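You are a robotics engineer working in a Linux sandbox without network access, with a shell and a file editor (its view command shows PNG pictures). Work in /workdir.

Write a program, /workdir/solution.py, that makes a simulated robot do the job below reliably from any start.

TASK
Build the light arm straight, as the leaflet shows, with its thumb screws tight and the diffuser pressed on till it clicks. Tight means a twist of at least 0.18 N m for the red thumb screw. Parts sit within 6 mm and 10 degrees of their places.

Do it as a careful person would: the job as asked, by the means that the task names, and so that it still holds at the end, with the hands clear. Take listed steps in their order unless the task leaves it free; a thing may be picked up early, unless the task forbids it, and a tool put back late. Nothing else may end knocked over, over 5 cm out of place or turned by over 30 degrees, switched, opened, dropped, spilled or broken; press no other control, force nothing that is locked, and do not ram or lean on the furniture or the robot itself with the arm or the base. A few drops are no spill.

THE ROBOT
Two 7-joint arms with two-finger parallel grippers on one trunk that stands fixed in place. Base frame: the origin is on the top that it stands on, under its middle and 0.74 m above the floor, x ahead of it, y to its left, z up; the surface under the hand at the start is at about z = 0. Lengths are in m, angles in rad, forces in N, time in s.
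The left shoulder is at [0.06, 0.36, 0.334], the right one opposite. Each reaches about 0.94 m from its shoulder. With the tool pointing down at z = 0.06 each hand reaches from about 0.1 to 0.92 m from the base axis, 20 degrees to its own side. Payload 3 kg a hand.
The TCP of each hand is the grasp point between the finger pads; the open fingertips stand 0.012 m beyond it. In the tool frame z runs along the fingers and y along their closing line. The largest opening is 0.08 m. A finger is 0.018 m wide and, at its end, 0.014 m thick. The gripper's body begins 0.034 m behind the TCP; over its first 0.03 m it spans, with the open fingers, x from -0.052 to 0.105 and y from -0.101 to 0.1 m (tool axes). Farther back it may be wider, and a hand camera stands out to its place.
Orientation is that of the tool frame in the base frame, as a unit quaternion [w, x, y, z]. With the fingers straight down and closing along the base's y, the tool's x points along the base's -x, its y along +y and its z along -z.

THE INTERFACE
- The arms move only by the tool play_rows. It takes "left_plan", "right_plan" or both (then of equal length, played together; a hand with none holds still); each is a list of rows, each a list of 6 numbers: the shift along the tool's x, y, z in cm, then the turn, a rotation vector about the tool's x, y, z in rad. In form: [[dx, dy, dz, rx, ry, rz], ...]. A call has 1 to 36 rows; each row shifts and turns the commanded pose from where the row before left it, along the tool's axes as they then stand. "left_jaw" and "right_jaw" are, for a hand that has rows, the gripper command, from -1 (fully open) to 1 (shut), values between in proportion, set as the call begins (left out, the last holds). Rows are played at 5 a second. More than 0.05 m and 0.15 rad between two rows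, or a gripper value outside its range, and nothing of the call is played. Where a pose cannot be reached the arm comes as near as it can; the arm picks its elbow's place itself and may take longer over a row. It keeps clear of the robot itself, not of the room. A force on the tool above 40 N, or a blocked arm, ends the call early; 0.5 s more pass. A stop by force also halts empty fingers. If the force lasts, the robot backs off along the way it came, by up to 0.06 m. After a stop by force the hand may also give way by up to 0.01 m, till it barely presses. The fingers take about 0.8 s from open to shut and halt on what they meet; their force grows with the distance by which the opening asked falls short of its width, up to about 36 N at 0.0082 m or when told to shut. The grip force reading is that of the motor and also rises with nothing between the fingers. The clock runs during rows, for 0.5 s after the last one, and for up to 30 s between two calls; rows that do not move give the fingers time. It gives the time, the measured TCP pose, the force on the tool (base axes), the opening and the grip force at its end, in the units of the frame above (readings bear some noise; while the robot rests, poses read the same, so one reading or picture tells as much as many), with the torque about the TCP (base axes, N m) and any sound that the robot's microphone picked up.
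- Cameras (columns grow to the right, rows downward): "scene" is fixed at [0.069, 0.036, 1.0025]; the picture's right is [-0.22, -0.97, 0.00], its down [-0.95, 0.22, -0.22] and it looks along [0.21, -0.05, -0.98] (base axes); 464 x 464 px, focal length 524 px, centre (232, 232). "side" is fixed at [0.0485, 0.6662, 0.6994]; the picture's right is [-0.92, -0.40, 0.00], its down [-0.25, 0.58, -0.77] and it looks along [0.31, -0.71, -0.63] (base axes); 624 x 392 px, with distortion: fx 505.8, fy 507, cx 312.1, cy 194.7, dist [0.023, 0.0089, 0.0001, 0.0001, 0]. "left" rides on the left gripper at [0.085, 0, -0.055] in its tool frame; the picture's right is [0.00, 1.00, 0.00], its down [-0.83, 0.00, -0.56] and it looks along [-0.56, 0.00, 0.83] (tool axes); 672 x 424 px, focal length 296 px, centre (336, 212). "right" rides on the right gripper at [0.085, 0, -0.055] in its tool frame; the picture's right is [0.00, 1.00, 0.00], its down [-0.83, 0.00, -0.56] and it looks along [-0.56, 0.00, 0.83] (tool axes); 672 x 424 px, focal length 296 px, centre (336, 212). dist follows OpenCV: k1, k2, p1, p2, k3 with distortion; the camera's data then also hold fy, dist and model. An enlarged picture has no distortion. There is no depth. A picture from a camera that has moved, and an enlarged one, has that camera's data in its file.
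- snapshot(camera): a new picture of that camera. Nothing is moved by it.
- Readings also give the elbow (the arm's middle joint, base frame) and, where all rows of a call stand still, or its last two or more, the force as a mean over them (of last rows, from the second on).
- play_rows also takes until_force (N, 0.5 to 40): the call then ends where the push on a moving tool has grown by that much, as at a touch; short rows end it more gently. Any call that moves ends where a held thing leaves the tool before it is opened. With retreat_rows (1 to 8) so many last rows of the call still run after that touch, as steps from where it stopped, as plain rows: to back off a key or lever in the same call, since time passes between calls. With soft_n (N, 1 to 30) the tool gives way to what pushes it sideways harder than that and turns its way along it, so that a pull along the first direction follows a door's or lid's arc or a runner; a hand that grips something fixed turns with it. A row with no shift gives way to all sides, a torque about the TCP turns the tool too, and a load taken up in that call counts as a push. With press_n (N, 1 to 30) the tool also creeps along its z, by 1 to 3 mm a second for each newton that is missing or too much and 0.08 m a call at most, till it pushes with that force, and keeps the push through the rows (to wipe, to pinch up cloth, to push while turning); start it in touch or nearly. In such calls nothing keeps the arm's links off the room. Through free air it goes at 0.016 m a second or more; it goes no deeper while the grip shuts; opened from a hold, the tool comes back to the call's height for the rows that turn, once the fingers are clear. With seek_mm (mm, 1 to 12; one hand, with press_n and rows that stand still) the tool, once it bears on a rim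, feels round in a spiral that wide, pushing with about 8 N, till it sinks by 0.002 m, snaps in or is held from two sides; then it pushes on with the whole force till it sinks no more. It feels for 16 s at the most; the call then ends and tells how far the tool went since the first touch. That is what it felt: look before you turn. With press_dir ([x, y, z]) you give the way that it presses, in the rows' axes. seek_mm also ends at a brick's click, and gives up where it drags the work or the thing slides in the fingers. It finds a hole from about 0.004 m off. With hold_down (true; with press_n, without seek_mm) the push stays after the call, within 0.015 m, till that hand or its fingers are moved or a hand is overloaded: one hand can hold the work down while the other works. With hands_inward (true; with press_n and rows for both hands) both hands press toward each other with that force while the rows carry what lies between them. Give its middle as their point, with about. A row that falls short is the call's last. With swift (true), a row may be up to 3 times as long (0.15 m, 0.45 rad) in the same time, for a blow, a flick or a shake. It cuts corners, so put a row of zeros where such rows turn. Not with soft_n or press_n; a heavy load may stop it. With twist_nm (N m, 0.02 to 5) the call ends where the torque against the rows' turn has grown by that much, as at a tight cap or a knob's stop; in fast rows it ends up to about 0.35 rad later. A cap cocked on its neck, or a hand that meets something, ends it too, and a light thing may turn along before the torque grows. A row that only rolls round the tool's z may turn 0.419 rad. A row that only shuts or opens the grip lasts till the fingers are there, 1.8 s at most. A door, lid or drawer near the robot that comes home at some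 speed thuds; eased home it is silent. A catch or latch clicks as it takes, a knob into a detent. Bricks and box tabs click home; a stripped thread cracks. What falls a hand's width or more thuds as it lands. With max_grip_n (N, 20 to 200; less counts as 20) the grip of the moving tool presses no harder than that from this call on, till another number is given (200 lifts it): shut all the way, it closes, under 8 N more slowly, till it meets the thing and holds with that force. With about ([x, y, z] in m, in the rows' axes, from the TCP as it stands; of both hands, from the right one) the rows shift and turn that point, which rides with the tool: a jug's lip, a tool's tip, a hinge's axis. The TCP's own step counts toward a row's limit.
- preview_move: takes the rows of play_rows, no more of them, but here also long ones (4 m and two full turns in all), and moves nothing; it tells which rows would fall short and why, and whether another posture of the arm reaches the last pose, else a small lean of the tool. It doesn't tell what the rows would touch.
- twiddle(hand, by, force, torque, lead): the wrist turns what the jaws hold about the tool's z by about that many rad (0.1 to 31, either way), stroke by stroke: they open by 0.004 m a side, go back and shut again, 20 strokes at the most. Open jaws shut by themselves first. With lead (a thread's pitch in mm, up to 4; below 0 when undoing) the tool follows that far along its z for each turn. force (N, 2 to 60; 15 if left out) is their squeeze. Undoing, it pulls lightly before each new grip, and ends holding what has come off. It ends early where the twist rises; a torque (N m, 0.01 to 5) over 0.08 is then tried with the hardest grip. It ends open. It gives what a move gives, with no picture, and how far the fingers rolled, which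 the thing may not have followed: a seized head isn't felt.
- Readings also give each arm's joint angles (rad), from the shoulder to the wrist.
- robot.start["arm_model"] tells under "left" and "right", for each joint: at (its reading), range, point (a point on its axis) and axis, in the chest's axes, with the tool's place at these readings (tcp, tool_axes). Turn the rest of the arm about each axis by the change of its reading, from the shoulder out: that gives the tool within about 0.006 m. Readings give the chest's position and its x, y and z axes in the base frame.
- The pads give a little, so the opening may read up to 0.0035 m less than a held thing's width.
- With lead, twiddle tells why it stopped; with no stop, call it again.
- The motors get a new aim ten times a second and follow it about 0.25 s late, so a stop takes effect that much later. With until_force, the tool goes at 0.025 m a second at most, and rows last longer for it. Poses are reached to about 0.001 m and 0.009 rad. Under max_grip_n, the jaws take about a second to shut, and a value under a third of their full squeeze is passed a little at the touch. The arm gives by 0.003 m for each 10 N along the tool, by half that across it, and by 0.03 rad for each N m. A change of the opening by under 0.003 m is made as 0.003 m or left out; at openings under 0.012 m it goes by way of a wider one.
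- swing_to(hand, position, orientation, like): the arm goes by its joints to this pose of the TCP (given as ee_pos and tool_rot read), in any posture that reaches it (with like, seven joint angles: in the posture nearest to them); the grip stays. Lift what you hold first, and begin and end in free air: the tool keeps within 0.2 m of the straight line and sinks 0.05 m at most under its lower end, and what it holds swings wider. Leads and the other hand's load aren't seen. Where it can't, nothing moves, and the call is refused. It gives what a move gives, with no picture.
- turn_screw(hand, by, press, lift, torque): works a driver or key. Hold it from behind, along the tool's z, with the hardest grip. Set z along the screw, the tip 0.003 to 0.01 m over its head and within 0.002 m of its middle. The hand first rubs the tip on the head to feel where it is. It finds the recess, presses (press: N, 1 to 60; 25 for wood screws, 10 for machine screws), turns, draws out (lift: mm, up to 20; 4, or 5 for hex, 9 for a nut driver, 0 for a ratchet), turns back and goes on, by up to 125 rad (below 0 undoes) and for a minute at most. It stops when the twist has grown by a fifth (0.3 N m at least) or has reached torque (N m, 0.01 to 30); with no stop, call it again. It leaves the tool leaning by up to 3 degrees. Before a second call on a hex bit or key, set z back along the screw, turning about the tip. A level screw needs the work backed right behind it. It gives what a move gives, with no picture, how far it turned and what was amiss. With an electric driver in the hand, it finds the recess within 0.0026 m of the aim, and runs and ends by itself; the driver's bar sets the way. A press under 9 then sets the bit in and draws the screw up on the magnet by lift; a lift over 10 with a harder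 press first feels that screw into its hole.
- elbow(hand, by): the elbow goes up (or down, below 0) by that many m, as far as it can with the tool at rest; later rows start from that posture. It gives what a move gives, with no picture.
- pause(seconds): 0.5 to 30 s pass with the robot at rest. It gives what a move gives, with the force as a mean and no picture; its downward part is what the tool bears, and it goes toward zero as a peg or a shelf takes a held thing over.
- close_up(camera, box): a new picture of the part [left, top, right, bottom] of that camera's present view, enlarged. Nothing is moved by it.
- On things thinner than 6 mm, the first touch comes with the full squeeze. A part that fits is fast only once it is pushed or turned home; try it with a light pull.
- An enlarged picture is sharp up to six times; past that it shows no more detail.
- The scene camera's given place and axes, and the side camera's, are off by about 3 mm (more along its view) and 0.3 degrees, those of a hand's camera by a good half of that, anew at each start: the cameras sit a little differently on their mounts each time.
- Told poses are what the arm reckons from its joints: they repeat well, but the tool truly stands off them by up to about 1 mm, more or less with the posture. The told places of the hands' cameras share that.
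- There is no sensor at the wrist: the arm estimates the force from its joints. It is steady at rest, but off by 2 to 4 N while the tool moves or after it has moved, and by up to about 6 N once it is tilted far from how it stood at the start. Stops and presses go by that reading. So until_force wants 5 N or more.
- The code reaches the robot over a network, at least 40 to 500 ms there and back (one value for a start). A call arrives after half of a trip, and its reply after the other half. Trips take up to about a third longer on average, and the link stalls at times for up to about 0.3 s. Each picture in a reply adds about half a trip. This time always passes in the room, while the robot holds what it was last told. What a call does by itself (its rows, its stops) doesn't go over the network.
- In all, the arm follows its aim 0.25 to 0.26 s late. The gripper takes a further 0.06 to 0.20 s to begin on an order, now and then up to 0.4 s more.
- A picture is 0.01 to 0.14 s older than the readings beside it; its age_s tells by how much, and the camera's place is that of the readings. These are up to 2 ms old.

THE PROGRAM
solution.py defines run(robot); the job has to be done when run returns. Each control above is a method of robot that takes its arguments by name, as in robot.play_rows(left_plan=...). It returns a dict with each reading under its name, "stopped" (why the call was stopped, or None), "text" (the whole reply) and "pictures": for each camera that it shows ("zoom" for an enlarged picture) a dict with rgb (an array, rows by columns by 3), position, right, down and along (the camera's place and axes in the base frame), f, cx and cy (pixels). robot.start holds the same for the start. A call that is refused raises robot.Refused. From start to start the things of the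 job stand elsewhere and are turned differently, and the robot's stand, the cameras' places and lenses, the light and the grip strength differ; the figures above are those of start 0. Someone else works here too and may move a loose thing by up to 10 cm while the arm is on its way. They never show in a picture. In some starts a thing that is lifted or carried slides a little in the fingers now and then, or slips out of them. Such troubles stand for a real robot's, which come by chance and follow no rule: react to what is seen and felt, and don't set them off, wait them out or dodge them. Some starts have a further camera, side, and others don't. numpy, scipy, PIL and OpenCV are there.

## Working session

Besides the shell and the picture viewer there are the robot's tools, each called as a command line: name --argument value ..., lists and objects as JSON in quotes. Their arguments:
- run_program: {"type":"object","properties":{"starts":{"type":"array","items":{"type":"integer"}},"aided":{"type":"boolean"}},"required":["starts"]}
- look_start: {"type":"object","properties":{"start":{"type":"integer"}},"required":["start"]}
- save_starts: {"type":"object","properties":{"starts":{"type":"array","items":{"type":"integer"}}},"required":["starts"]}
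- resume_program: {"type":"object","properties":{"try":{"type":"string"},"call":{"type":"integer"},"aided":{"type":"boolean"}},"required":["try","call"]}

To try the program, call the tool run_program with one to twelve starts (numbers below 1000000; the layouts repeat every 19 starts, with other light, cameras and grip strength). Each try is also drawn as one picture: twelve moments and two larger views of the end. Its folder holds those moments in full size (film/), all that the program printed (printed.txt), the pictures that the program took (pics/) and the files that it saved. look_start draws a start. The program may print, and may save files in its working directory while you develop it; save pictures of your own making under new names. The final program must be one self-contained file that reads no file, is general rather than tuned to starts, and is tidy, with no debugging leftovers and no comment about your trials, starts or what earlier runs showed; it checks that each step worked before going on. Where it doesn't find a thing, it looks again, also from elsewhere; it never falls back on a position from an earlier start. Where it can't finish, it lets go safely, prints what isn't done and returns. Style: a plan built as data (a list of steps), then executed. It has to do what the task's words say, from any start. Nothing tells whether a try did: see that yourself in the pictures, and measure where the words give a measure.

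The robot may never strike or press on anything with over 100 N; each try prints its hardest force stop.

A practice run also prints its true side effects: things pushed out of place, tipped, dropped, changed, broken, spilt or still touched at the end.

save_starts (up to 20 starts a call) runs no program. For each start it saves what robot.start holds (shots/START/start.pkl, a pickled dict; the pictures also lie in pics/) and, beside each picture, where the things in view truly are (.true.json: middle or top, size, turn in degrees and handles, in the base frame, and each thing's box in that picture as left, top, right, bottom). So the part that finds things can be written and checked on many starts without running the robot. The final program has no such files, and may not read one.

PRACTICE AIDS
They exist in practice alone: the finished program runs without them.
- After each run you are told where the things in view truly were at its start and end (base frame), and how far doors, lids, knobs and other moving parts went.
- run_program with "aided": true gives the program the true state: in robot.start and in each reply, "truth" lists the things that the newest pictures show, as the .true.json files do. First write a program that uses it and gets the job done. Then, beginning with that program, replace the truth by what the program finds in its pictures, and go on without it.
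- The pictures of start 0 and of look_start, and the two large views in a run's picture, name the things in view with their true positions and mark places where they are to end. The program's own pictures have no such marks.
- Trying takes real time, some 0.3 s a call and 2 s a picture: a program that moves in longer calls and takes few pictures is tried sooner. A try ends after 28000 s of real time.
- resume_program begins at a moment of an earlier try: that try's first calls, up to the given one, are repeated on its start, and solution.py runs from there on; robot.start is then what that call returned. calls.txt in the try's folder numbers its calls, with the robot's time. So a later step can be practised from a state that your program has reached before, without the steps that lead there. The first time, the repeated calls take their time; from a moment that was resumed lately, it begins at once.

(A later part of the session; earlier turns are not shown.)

```bash
cd /workdir && ls && wc -l src/*.py && cat mk.sh && cat src/arms.py
```

```text
b2.py
bundle.py
dev.py
fake.py
fk.sh
lg.sh
mk.sh
mont.py
pics
runs
shots
solution.py
src
start0
sv.py
t1.py
t10.py
t11.py
t12.py
t13.py
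t2.py
t3.py
t4.py
t5.py
t6.py
t7.py
t8.py
t9.py
tmp
   291 src/arms.py
    80 src/base.py
    87 src/debug.py
    16 src/e1.py
    28 src/e10.py
    18 src/e11.py
    16 src/e12.py
    22 src/e13.py
    12 src/e14.py
    33 src/e2.py
    18 src/e3.py
    38 src/e4.py
     9 src/e5.py
    41 src/e6.py
    27 src/e7.py
    49 src/e8.py
    23 src/e9.py
   236 src/eyes.py
   292 src/grasps.py
    19 src/head.py
   456 src/job.py
   143 src/kin.py
   259 src/shapes.py
    15 src/sw.py
   287 src/vision.py
   146 src/world.py
  2661 total
#!/bin/bash
# usage: mk.sh extra-files...
cd /workdir; cat src/head.py src/kin.py src/shapes.py src/vision.py src/world.py src/arms.py src/eyes.py src/grasps.py src/job.py $(for f in "$@"; do echo src/$f.py; done) > solution.py; python3 -c "import ast;ast.parse(open('solution.py').read())" && wc -l solution.py


# ---------------------------------------------------------------- moving
OTHER = {"left": "right", "right": "left"}
PARKED = {"left": tool_down([0.54, 0.39, 0.35], 0), "right": tool_down([0.54, -0.38, 0.35], 0)}
WAITING = {"left": tool_down([0.36, 0.37, 0.13], 0), "right": tool_down([0.36, -0.37, 0.13], 0)}
HOVER = 0.115
CLUTTER_TOP = 0.06
LEAFLET_TOP = 0.27
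EASY_LOW = np.array([-2.7, -1.6, -1.35, 0.25, -2.3, -0.15, -3.5])
EASY_HIGH = np.array([2.7, 1.6, 1.35, 2.92, 2.3, 3.0, 1.93])


class Trouble(Exception):
    """Something did not go as planned."""


class Undone(Trouble):
    """What the step before had put in place is no longer so."""


def way_up(tool):
    """The steepest way that runs along the pads' faces."""
    return unit(UP - tool[:3, 1] * tool[2, 1])


def above(tool):
    return moved(tool, way_up(tool) * max(HOVER - tool[2, 3], 0) / way_up(tool)[2])


def easy(Q, roll):
    """The postures that are clear of the joints' ends, with the elbow up, the wrist not flipped and room to roll."""
    slack = roll * np.eye(7)[6]
    return Q[((Q > EASY_LOW + slack) & (Q < EASY_HIGH - slack)).all(1) & (Q[:, 5] > np.abs(Q[:, 4]) - 1.3)]


def discomfort(Q):
    """What speaks against each posture: joints near their ends, the elbow and wrist far off the arm's plane."""
    slack = np.minimum(Q - JOINT_LOW, JOINT_HIGH - Q)
    return (0.08 / slack).sum(-1) + Q ** 2 @ [0.2, 0, 0.6, 0, 0.25, 0, 0] + 4 * np.maximum(0.25 - Q[..., 5], 0)


class Arms:
    """Moves the arms clear of the room and of each other, and keeps track of them and of what they hold."""

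    def __init__(self, robot, world):
        self.robot, self.world = robot, world
        self.reading, self.heard = dict(robot.start), ""
        self.aim = {hand: self.tool(hand) for hand in HANDS}
        self.held, self.hold, self.gauge = dict.fromkeys(HANDS), dict.fromkeys(HANDS), dict.fromkeys(HANDS)
        self.parked = {hand: min(postures(hand, PARKED[hand]), key=discomfort) for hand in HANDS}
        self.dice, self.failures = np.random.default_rng(0), 0
        self.start_afresh()

    def start_afresh(self):
        """Forgets the postures that were refused and the poses that were not reached."""
        self.refused, self.unreached = {hand: [] for hand in HANDS}, {hand: [] for hand in HANDS}

    def whim(self):
        """A random cost, so that a step that has failed is tried in another way."""
        return 0.5 * min(self.failures, 6) * self.dice.random()

    def tool(self, hand):
        w, x, y, z = self.reading[hand + "_tool_rot"]
        return pose(self.reading[hand + "_ee_pos"], Rotation.from_quat([x, y, z, w]).as_matrix())

    def joints(self, hand):
        return np.array(self.reading[hand + "_joint angles"])

    def opening(self, hand):
        return self.reading[hand + "_gripper_width"]

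    def solids(self, camera):
        """What this camera can see of the arms, as (piece, pose) pairs: of its own hand, only the fingers."""
        return [pair for hand in HANDS for pair in link_solids(hand, self.joints(hand))
                + hand_solids(self.tool(hand), self.opening(hand))[:4 if hand == camera else None]]

    def call(self, control, **arguments):
        reply = getattr(self.robot, control)(**arguments)
        self.reading.update(reply)
        self.heard = " ".join(line for line in reply["text"].splitlines() if line.startswith("heard"))
        for hand in HANDS:
            if thing := self.held[hand]:
                thing.T = self.tool(hand) @ self.hold[hand]
                if self.opening(hand) < MM or f"({hand} hand): the held thing left" in (reply["stopped"] or ""):
                    self.take(hand, None)
                    self.aim = {side: self.tool(side) for side in HANDS}
                    self.world.forget(thing)
                    self.jaws(hand, 0.02)
                    raise Trouble(f"the {thing.kind.name} slipped out of the {hand} hand")
        return reply

    def take(self, hand, thing):
        """Notes that the hand holds this thing where it now is, or nothing."""
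        self.held[hand], self.gauge[hand] = thing, self.opening(hand)
        self.hold[hand] = inv(self.tool(hand)) @ thing.T if thing else None

    def note_hold(self, thing):
        for hand in HANDS:
            if self.held[hand] is thing:
                self.take(hand, thing)

    def clearance(self, hand, Q, other, with_hand=True):
        """For each posture, the least distance to the room, to the arm itself and to the other arm."""
        frames = link_frames(hand, Q)
        centres = balls(frames)
        chosen = (BALL_LINK >= 3) & (with_hand | (BALL_LINK < 8))
        C, R = centres[:, chosen], BALL_RADIUS[chosen]
        if with_hand and self.held[hand]:
            load = apply(self.hold[hand], self.held[hand].kind.extremes)
            load = np.einsum("nij,bj->nbi", frames[:, 8, :3, :3], load) + frames[:, None, 8, :3, 3]
            C, R = np.concatenate([C, load], 1), np.concatenate([R, np.zeros(load.shape[1])])
        gaps = [box_distance(C, (-0.25, -0.08, 0), (0.03, 0.08, 1.4)),
                box_distance(C, (0, -0.035, 0), (0.08, 0.035, 0.104)), box_distance(C, (-1, 0.66, 0), (2, 2, 1.0))]
        if self.world.leaflet:
            far, right = self.world.room
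            gaps += [C[..., 2] - CLUTTER_TOP + 0.012, self.world.leaflet.distance(C), far - C[..., 0],
                     C[..., 1] - right, box_distance(C, (far - 0.25, -2, 0.73), (2, 2, 2))]
        else:
            gaps += [box_distance(C, (0.42, -1, 0), (2, 1, LEAFLET_TOP)), C[..., 2] - CLUTTER_TOP, C[..., 1] + 0.54,
                     box_distance(C, (0.44, -2, 0.73), (2, 2, 2))]
        least = (np.min(gaps, axis=0) - R).min(1)
        theirs = balls(link_frames(OTHER[hand], other))[0]
        apart = np.linalg.norm(C[:, :, None] - theirs, axis=-1) - R[:, None] - BALL_RADIUS
        outer, inner = BALL_LINK >= 6, BALL_LINK <= 2
        own = (np.linalg.norm(centres[:, outer, None] - centres[:, None, inner], axis=-1)
               - BALL_RADIUS[outer, None] - BALL_RADIUS[inner] - 0.02)
        across = (np.linalg.norm(centres[:, BALL_LINK == 8, None] - theirs[inner], axis=-1)
                  - BALL_RADIUS[BALL_LINK == 8, None] - BALL_RADIUS[inner] - 0.01)
        return np.min([least, apart.min((1, 2)), own.min((1, 2)), across.min((1, 2))], axis=0)

    def postures(self, hand, poses, other=None, alone=False, roll=0.0):
        """Good postures for a hover pose and for close poses that the tool goes on to, and their cost; or None.

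        The other arm is taken to stand as given, else to be parked (alone), else to stay where it is.
        """
        if other is None:
            other = self.parked[OTHER[hand]] if alone else self.joints(OTHER[hand])
        if alone and any(within(gap(poses[-1], T), 0.015, 0.2) for T in self.unreached[hand][-5:]):
            return None
        options = [easy(postures(hand, T), roll) for T in poses]
        if not all(len(Q) for Q in options):
            return None
        chains = [options[-1]]
        for Q in options[-2::-1]:
            chains.insert(0, Q[cKDTree(Q).query(chains[0])[1]])
        chains = np.stack(chains, 1)
        cost = discomfort(chains).mean(1)
        good = np.abs(np.diff(chains, axis=1)).max((1, 2), initial=0) < 0.9
        for q in self.refused[hand]:
            good &= np.abs(chains - q).max(2).min(1) > 0.2
        order = cost + 0.1 * np.linalg.norm(chains[:, 0] - self.joints(hand), axis=1)
        for _ in range(12):
            if not good.any():
                break
            best = np.where(good, order, np.inf).argmin()
            chain = chains[best]
            if (self.clearance(hand, chain[:1], other)[0] > 0.006
                    and self.clearance(hand, chain, other, with_hand=False).min() > 0.012):
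                return chain, cost[best]
            good &= np.abs(chains[:, -1] - chain[-1]).max(1) > 0.25
        return None

    def passable(self, hand, a, b, ends):
        """Whether a swing from posture a to b stays clear. Near the whole way's ends it may come as close as they."""
        Q = np.linspace(a, b, int(np.abs(b - a).max() / 0.04) + 3)
        P = link_frames(hand, Q)[:, 8, :3, 3]
        along = unit(P[-1] - P[0])
        astray = np.linalg.norm(
            P - P[0] - np.clip((P - P[0]) @ along, 0, np.linalg.norm(P[-1] - P[0]))[:, None] * along, axis=1)
        if astray.max() > 0.15 or P[:, 2].min() < min(P[0, 2], P[-1, 2]) - 0.035:
            return False
        needed = np.min([np.minimum(0.025, room - 0.003 + 0.04 * np.linalg.norm(Q - q, axis=1))
                         for q, room in ends], axis=0)
        other = self.joints(OTHER[hand])
        return all((self.clearance(hand, Q[k::4], other) > needed[k::4]).all()
                   for k in (2, 0, 1, 3)[:len(Q)] if k < len(Q))

    def path(self, hand, goal, detour):
        """Postures through which the arm can swing to the goal, about a detour off the direct way; or None."""
        start = self.joints(hand)
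        ends = [(q, self.clearance(hand, q[None], self.joints(OTHER[hand]))[0]) for q in (start, goal)]
        if not detour and self.passable(hand, start, goal, ends):
            return [goal]
        branches = [[[start]], [[goal]]]
        for attempt in range(400):
            via = start + (goal - start) * self.dice.uniform(0.2, 0.8)
            via = np.clip(via + self.dice.normal(0, 0.06 + detour + 0.003 * attempt, 7), EASY_LOW, EASY_HIGH)
            via[5] = max(via[5], 0.2, abs(via[4]) - 1.2)
            if self.clearance(hand, via[None], self.joints(OTHER[hand]))[0] < 0.025:
                continue
            links = []
            for ways in branches:
                nearest = sorted(ways, key=lambda way: np.linalg.norm(way[-1] - via) + len(way))[:3]
                links.append(next((way for way in nearest if self.passable(hand, way[-1], via, ends)), None))
                if links[-1]:
                    ways.append(links[-1] + [via])
            if all(links):
                return links[0][1:] + [via] + links[1][::-1]
        return None

    def swing_once(self, hand, q, T, halvings=3):
        """Swings the arm to posture q, which has the tool at T. False if that is refused even in short stretches."""
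        x, y, z, w = Rotation.from_matrix(T[:3, :3]).as_quat().tolist()
        try:
            reply = self.call("swing_to", hand=hand, position=T[:3, 3].tolist(), orientation=[w, x, y, z],
                              like=q.tolist())
        except self.robot.Refused:
            half = (self.joints(hand) + q) / 2
            return (halvings > 0 and self.swing_once(hand, half, tool_at(hand, half), halvings - 1)
                    and self.swing_once(hand, q, T, halvings - 1))
        self.aim[hand] = self.tool(hand) if reply["stopped"] else T
        if reply["stopped"]:
            raise Trouble(f"the {hand} arm was stopped: {reply['stopped']}")
        return True

    def swing(self, hand, q, T):
        """Takes the arm through free air to posture q, which has the tool at T. False if there is no way."""
        for detour in (0, 0.05, 0.25):
            way = self.path(hand, q, detour)
            if way is None:
                return False
            if all(self.swing_once(hand, via, tool_at(hand, via)) for via in way[:-1]) and self.swing_once(hand, q, T):
                return True
        return False

    def go(self, hand, poses, roll=0.0):
        """Takes the tool to the first pose, in a posture from which it can go on to the others. False if it can't."""
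        self.lift(hand)
        for _ in range(3):
            found = self.postures(hand, poses, roll=roll)
            if found is None:
                break
            first = found[0][0], poses[0]
            if (self.swing(hand, *first)
                    or self.swing(hand, self.parked[hand], PARKED[hand]) and self.swing(hand, *first)):
                rows = rows_through(poses, 0.03)
                if not rows or "every row is in reach" in self.robot.preview_move(**{hand + "_plan": rows})["text"]:
                    return True
            self.refused[hand].append(found[0][-1])
        self.unreached[hand].append(poses[-1])
        return False

    def line(self, hand, T, step=0.025, via=(), **options):
        """Moves the tool straight to T. True if something stopped it on the way."""
        reply = self.call("play_rows", **{hand + "_plan": rows_through([self.aim[hand], *via, T], step)}, **options)
        short = bool(reply["stopped"]) or gap(self.tool(hand), T)[0] > 0.008
        self.aim[hand] = self.tool(hand) if short else T
        return short

    def lift(self, hand):
        if self.aim[hand][2, 3] < HOVER - 0.008:
            self.line(hand, above(self.aim[hand]), step=0.012)

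    def shift(self, hand, by, step=0.025, **options):
        return self.line(hand, moved(self.aim[hand], by), step, **options)

    def settle(self, hand, T, away=None, slack=0.45 * MM):
        """Comes to T anew till the tool reads T. The arm passes over small steps, so each try starts a little off."""
        aim, away = T, -T[:3, 2] if away is None else away
        for _ in range(4):
            if within(gap(self.tool(hand), T), slack, 20 * slack):
                return
            if self.line(hand, aim, via=[moved(aim, 2.5 * MM * away)]):
                raise Trouble(f"the {hand} hand met something")
            aim = moved(aim, (T - self.tool(hand))[:3, 3] / 2)

    def jaws(self, hand, opening, **options):
        command = float(np.clip(1 - opening / 0.04, -1, 1))
        return self.call("play_rows", **{hand + "_plan": [[0.0] * 6], hand + "_jaw": command}, **options)

    def park(self, hand):
        """Takes a hand out of the way. One that holds something stays low, so that nothing can fall far."""
        places = [WAITING[hand], PARKED[hand]] if self.held[hand] else [PARKED[hand]]
        if not any(gap(self.tool(hand), T)[0] < 0.01 or self.go(hand, [T]) for T in places):
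            raise Trouble(f"the {hand} arm finds no way to its parking place")

    def use(self, hand):
        self.park(OTHER[hand])


def rows_between(A, B, step):
    distance, angle = gap(A, B)
    count = int(np.clip(np.ceil(max(distance / step, angle / 0.1)), 1, 36))
    swivel = rotvec(A[:3, :3].T @ B[:3, :3]) / count
    stride = A[:3, :3].T @ (B[:3, 3] - A[:3, 3]) / count
    return [[*(100 * rot(-k * swivel) @ stride).tolist(), *swivel.tolist()] for k in range(count)]


def rows_through(poses, step):
    return [row for a, b in zip(poses, poses[1:]) for row in rows_between(a, b, step)]
```

```bash
cd /workdir && cat src/grasps.py
```

```text
# ---------------------------------------------------------------- grasps
MOST_LEAN = 0.8
LEAST_SPREAD = 1.53
WIDE, NARROW = 14 * MM, 7 * MM
STEP_BACK = pose([0, 0, -0.06])
FINGERTIP = 13.5 * MM
DETOUR = {"direct": 0.0, "hand over": 1.5, "set aside": 5.0}


@dataclass(eq=False)
class Grasp:
    """The tool's pose in the frame of a thing that it holds, and the width between the pads."""
    tool: np.ndarray
    width: float
    cost: float = 0.0


@dataclass
class Visit:
    """A pose for a hand close to the table, with the opening that it has room for."""
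    hand: str
    tool: np.ndarray
    opening: float
    cost: float
    grasp: Grasp


@dataclass
class Goal:
    """The poses at which a thing may be put, how far the tool may lean there, and how far it must be able to roll."""
    poses: list
    lean: float
    roll: float = 0.0


def lean_of(tool):
    return np.arccos(np.clip(-tool[2, 2], -1, 1))


def strain(grasp, tool):
    return grasp.cost + 2 * lean_of(tool) ** 2


def carried(tool, thing, before):
    """A tool pose that was meant for a thing as it lay before, for the thing as it lies now."""
    now = frame(thing.T[:3, 3], thing.T[:3, 2], before[:3, 0]) if thing.kind in (SCREW, DIFFUSER) else thing.T
    return now @ inv(before) @ tool


def spun(T, count=12):
    return [T @ turn(z=k * 2 * np.pi / count) for k in range(count)]


def pinches(kind, up):
    """Where a thing can be pinched, in mm: middle, closing line, width, how far past the TCP the middle lies; cost."""
    level = np.arctan2(up[1], up[0]) + np.pi / 2
    all_round = [np.array([np.cos(a), np.sin(a), 0]) for a in level + np.arange(6) * np.pi / 6]
    if kind is SCREW:
        for across in all_round if abs(up[2]) > 0.9 else all_round[:1]:
            yield (0, 0, -6), across, 25.4, (7, 3, 9.5), 0
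            for z in (-26, -24, -22):
                yield (0, 0, z), across, 10, (4, 6, 8), 0.1 * (z + 26)
        yield (0, 0, -6), UP, 12, (18.5,), 0
    elif kind is DIFFUSER:
        for across in all_round:
            yield (0, 0, 5.6), across, 48, (8.2, 6.5, 10.5), 0
    elif kind is LAMP:
        for a in np.radians([0, -25, 25, -50, 50]):
            yield (0, 0, 7), np.array([np.sin(a), np.cos(a), 0]), 46, (7.3, 9.5, 13.3), 0.3 * abs(a)
        yield (-36, 0, 12.5), np.array([0, 1, 0]), 16, (6, 9), 0.6
    else:
        for x in np.array([0, -0.5, 0.5, -1, 1]) * (kind.fork / MM - 18):
            yield (x, 0, 8.75), np.array([0, 1, 0]), 15.4, (6, 8.5, 11.5), 0.015 * abs(x)
            yield (x, 0, 8.75), UP, 17.5, (7, 9), 0.015 * abs(x)


def grasps(kind, up, least_spread=0.0, most_spread=MOST_LEAN):
    """The grasps on a thing that come at it within these angles of a direction in its frame."""
    for middle, closing, width, depths, cost in pinches(kind, up):
        first = -UP if abs(closing[2]) < 0.5 else unit(up[2] * UP - up + 1e-6)
        for angle in np.radians(np.arange(0, 360, 10)):
            z = rot(closing * angle) @ first
            if least_spread <= np.arccos(np.clip(-z @ up, -1, 1)) <= most_spread:
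                for side in (1, -1):
                    for rank, depth in enumerate(depths):
                        tool = frame((np.array(middle) - depth * z) * MM, z, np.cross(side * closing, z))
                        knob_hidden = kind is SCREW and tool[2, 0] < -0.5 and middle[2] < -KNOB / MM
                        yield Grasp(tool, width * MM, cost + 0.15 * rank + 0.8 * knob_hidden)


def clears_itself(kind, grasp):
    return hand_distance(grasp.tool, grasp.width + 4 * MM, kind.points) > 1.4 * MM


def leeway(tool, opening, thing):
    """How near the hand comes to the thing that it has come for, on its way down to this pose."""
    return min(hand_distance(moved(tool, height * way_up(tool)), opening, thing.points)
               for height in np.arange(0, 25, 4) * MM)


def hands_fit(a, b):
    """Whether two hands have room to hold a thing with these grasps at once."""
    return all(hand_distance(one.tool, one.width + spare, hand_points(other.tool, other.width + spare)) > 2 * MM
               and hand_distance(one.tool, one.width, apply(other.tool, BODY_POINTS)) > 8 * MM
               for one, other in ((a, b), (b, a)) for spare in (0, WIDE))


class Planner:
    """Works out how to take, pass on and put down things."""

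    def __init__(self, arms, world):
        self.arms, self.world = arms, world

    def ground_gap(self, tool, opening):
        P = hand_points(tool, opening)
        return (P[:, 2] - self.world.ground(P, 2 * MM)).min()

    def off_ground(self, tool, opening, most):
        """The pose raised, by this much at most, till the fingertips are clear of the ground."""
        return moved(tool, np.clip(1.7 * MM - self.ground_gap(tool, opening), 0, most) * UP)

    def room(self, tool, opening, without):
        """How near the hand comes to the ground, and to other things, on its way down to this pose."""
        world = self.world
        others = np.vstack([thing.points for thing in world.things(without) if thing not in self.arms.held.values()])
        P, ground = hand_points(tool, opening), self.ground_gap(tool, opening)
        least = min(world.leaflet.distance(P).min() - 2 * MM, world.mounts.distance(P).min() - 4 * MM)
        for height in (0, 8 * MM, 16 * MM, 28 * MM, 40 * MM):
            if min(ground, least) > 0:
                least = min(least, hand_distance(moved(tool, height * way_up(tool)), opening, others))
        return ground, least

    def visits(self, hands, tool, grasp, thing, roll=0.0):
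        """The ways in which these hands can come to a pose from above."""
        for spare, cost in ((WIDE, 0), (NARROW, 0.4)):
            ground, least = self.room(tool, grasp.width + spare, [thing])
            if ground > 1.2 * MM and least > (4 if cost == 0 else 1.5) * MM:
                cost += strain(grasp, tool) + (2 * MM / least) ** 2 + (1 * MM / ground) ** 2
                return [Visit(hand, tool, grasp.width + spare, cost + 0.5 * found[1] + self.arms.whim(), grasp)
                        for hand in hands
                        if (found := self.arms.postures(hand, [above(tool), tool], alone=True, roll=roll))]
        return []

    def placing(self, hands, thing, grasp, goal, enough=7, drop=0.0):
        """The best way to bring a thing that is held so to its goal, or to this drop above it at most; or None."""
        found = []
        for tool in sorted((T @ grasp.tool for T in goal.poses), key=lambda tool: tool[0, 0]):
            if lean_of(tool) <= goal.lean and len(found) < enough:
                found += self.visits(hands, self.off_ground(tool, grasp.width + WIDE, drop), grasp, thing, goal.roll)
        return min(found, key=lambda visit: visit.cost, default=None)

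    def taking_over(self, giver, thing, grasp, goal, offered=False):
        """The grasp with which the other hand can take a held thing over and bring it to its goal, or None.

        A thing that is already offered has to be within that hand's reach where it is.
        """
        up = goal.poses[0][2, :3]
        options = [other for other in grasps(thing.kind, -grasp.tool[:3, 2], LEAST_SPREAD, np.pi)
                   if -other.tool[:3, 2] @ up >= np.cos(goal.lean)
                   and (thing.kind not in (SCREW, LAMP) or abs(other.tool[:3, 1] @ grasp.tool[:3, 1]) > 0.95)]
        for other in sorted(options, key=lambda other: other.cost + 3 * np.arccos(min(1, -other.tool[:3, 2] @ up))):
            way_in = [thing.T @ other.tool @ STEP_BACK, thing.T @ other.tool]
            if (hands_fit(grasp, other) and clears_itself(thing.kind, other)
                    and (not offered or self.arms.postures(OTHER[giver], way_in))
                    and self.placing([OTHER[giver]], thing, other, goal, 1)):
                return other
        return None

    def onward(self, visit, thing, goal, route):
        """What it costs to go on from a pick by this route, or None."""
        if route == "direct":
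            place = self.placing([visit.hand], thing, visit.grasp, goal, 2)
            return place and place.cost
        if route == "hand over":
            other = self.taking_over(visit.hand, thing, visit.grasp, goal)
            if not (other and self.meeting(visit.hand, visit.grasp, other)):
                return None
            return 0.5 + other.cost + 3 * lean_of(goal.poses[0] @ other.tool)
        return 0.5

    def descents(self, tool, grasp, thing):
        """The visits to a pose round a thing on which the open fingers get past the thing itself."""
        if not clears_itself(thing.kind, grasp) or leeway(tool, grasp.width + WIDE, thing) < MM:
            return []
        return [replace(visit, cost=visit.cost + (1.5 * MM / spare) ** 2)
                for visit in self.visits(HANDS, tool, grasp, thing)
                if (spare := leeway(tool, visit.opening, thing)) > MM]

    def picking(self, thing, goal):
        """The best way to pick a thing up, in view of what is to become of it; or None."""
        up, options = thing.T[2, :3], []
        for grasp in grasps(thing.kind, up):
            slope = np.arcsin(grasp.tool[:3, 1] @ up)
            for righted in (0, slope / 2, slope) if thing.kind is SCREW and 0.1 < abs(slope) < 0.4 else (0,):
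                options.append((Grasp(grasp.tool, grasp.width, grasp.cost + 4 * abs(righted)),
                                thing.T @ grasp.tool @ turn(x=righted)))
        options.sort(key=lambda option: strain(*option))
        best, least, visits = None, np.inf, {}
        for route, detour in DETOUR.items() if goal else [("set aside", 0)]:
            rated = 0
            for grasp, tool in options:
                if strain(grasp, tool) + detour + 0.9 > least or rated >= 12:
                    break
                lean = goal and lean_of(goal.poses[0] @ grasp.tool)
                if route == "direct" and lean > goal.lean or route == "hand over" and lean < LEAST_SPREAD - goal.lean:
                    continue
                if grasp not in visits:
                    visits[grasp] = self.descents(tool, grasp, thing)
                for visit in visits[grasp]:
                    if (rest := self.onward(visit, thing, goal, route)) is not None:
                        rated += 1
                        if visit.cost + detour + rest < least:
                            best, least = visit, visit.cost + detour + rest
        return best

    def dragging(self, thing):
        """How shut fingers can bear on a thing's top and draw it into the open: a visit and a shift; or None."""
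        world, P, options = self.world, thing.points + 2 * MM * UP, []
        around = world.things([thing]) + [world.mounts, world.leaflet]
        spot = apply(thing.T, [0, 0, -30 * MM if thing.kind is SCREW else 8 * MM])
        spot[2] = thing.points[np.linalg.norm((P - spot)[:, :2], axis=1) < 8 * MM, 2].max() + FINGERTIP

        def space(shift, others):
            return min(other.distance(P + shift).min() for other in others)

        shut, tightest = Grasp(np.eye(4), 0), min(space(0, around + [world.board]), MM) - 0.5 * MM
        for heading, length in product(np.arange(12) * np.pi / 6, (0.03, 0.06)):
            way = np.array([np.cos(heading), np.sin(heading), 0])
            if any(space(part * length * way, around + [world.board]) < tightest for part in np.linspace(0.2, 1, 5)):
                continue
            gain = 40 * min(space(length * way, around), 0.06)
            for tool in [T for lean in (0, 0.3, 0.6) for T in spun(frame(spot, -UP - np.tan(lean) * way, way), 4)]:
                if leeway(moved(tool, MM * UP), 0, thing) > MM:
                    options += [(visit.cost - gain, visit, length * way)
                                for visit in self.visits(HANDS, tool, shut, thing)
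                                if self.visits([visit.hand], moved(tool, length * way), shut, thing)]
        return min(options, key=lambda option: option[0])[1:] if options else None

    def meeting(self, giver, grasp, other):
        """Poses for the giving hand at which the other one can take over, best first."""
        a, b = grasp.tool[:3, 2], other.tool[:3, 2]
        downs = ([unit(a + b)] if a @ b > -0.875
                 else [side * unit(np.cross(grasp.tool[:3, 1], a - b)) for side in (1, -1)])
        headings = (np.pi / 2 if giver == "left" else -np.pi / 2) + np.radians([0, -25, 25, -50, 50])
        options = []
        for down, height, heading, bias in product(downs, (0.15, 0.22), headings, (0, -0.3, 0.3)):
            between = frame((grasp.tool[:3, 3] + other.tool[:3, 3]) / 2, down, a - b)
            T = tool_down([self.world.board.middle[0], 0, height], heading) @ turn(y=bias) @ inv(between)
            give, take = T @ grasp.tool, T @ other.tool
            first = self.arms.postures(giver, [give], alone=True)
            second = first and self.arms.postures(OTHER[giver], [take @ STEP_BACK, take], other=first[0][0])
            if second:
                options.append((first[1] + second[1] + 10 * height + self.arms.whim(), give))
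        return [give for _, give in sorted(options, key=lambda option: option[0])]

    def free_places(self, thing):
        """Places on even ground, away from other things, from the leaflet and from where the light arm grows."""
        world, radius = self.world, thing.kind.radius
        P = np.mgrid[0.18:0.46:0.015, -0.33:0.33:0.015, 0:1].reshape(3, -1).T
        line = apply(world.board.T, np.linspace([0, 0, 0], [0.23, 0, 0], 24))
        others = np.vstack([other.points[::5] for other in world.things([thing])])
        free = np.minimum(cKDTree(others[:, :2]).query(P[:, :2])[0],
                          cKDTree(line[:, :2]).query(P[:, :2])[0] - 0.025) - radius
        good = (np.abs(world.inside_board(P)) > radius + 4 * MM) & (world.leaflet.distance(P) > 0.12) & (free > 0.012)
        merit = (np.minimum(free, 0.04) - 0.07 * np.linalg.norm(P - [0.29, 0, 0], axis=1)
                 - 0.3 * np.maximum(0.25 - P[:, 0], 0))
        P[:, 2] = world.ground(P)
        places = []
        for p in P[good][np.argsort(-merit[good])]:
            if all(np.linalg.norm(p - q) > 0.04 for q in places):
                places.append(p)
        return places

    def setting_aside(self, hand, thing, grasp):
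        """How to put a held thing on a free place, lying as nearly as it will by itself as the hand allows; or None."""
        up, ups = -grasp.tool[:3, 2], thing.kind.ups
        if thing.kind is SCREW:
            side = up + 0.1 * grasp.tool[:3, 0]
            ups = apply(turn(z=np.arctan2(side[1], side[0])), ups[:3])
        nearest = max(ups, key=lambda axis: axis @ up)
        lean = np.arccos(min(1, nearest @ up))
        for drop, angle in product((2.5 * MM, 12 * MM), (min(lean, MOST_LEAN - 0.02), min(lean, MOST_LEAN) / 2, 0)):
            axis, found = rot(unit(np.cross(up, nearest)) * angle) @ up, []
            for place in self.free_places(thing):
                goal = Goal([thing.kind.lying(axis, yaw, place) for yaw in np.arange(8) * np.pi / 4], MOST_LEAN)
                if len(found) < 4 and (visit := self.placing([hand], thing, grasp, goal, 8, drop)):
                    found.append((visit.cost + 0.3 * len(found), visit))
            if found:
                return min(found, key=lambda pair: pair[0])[1]
        return None
```

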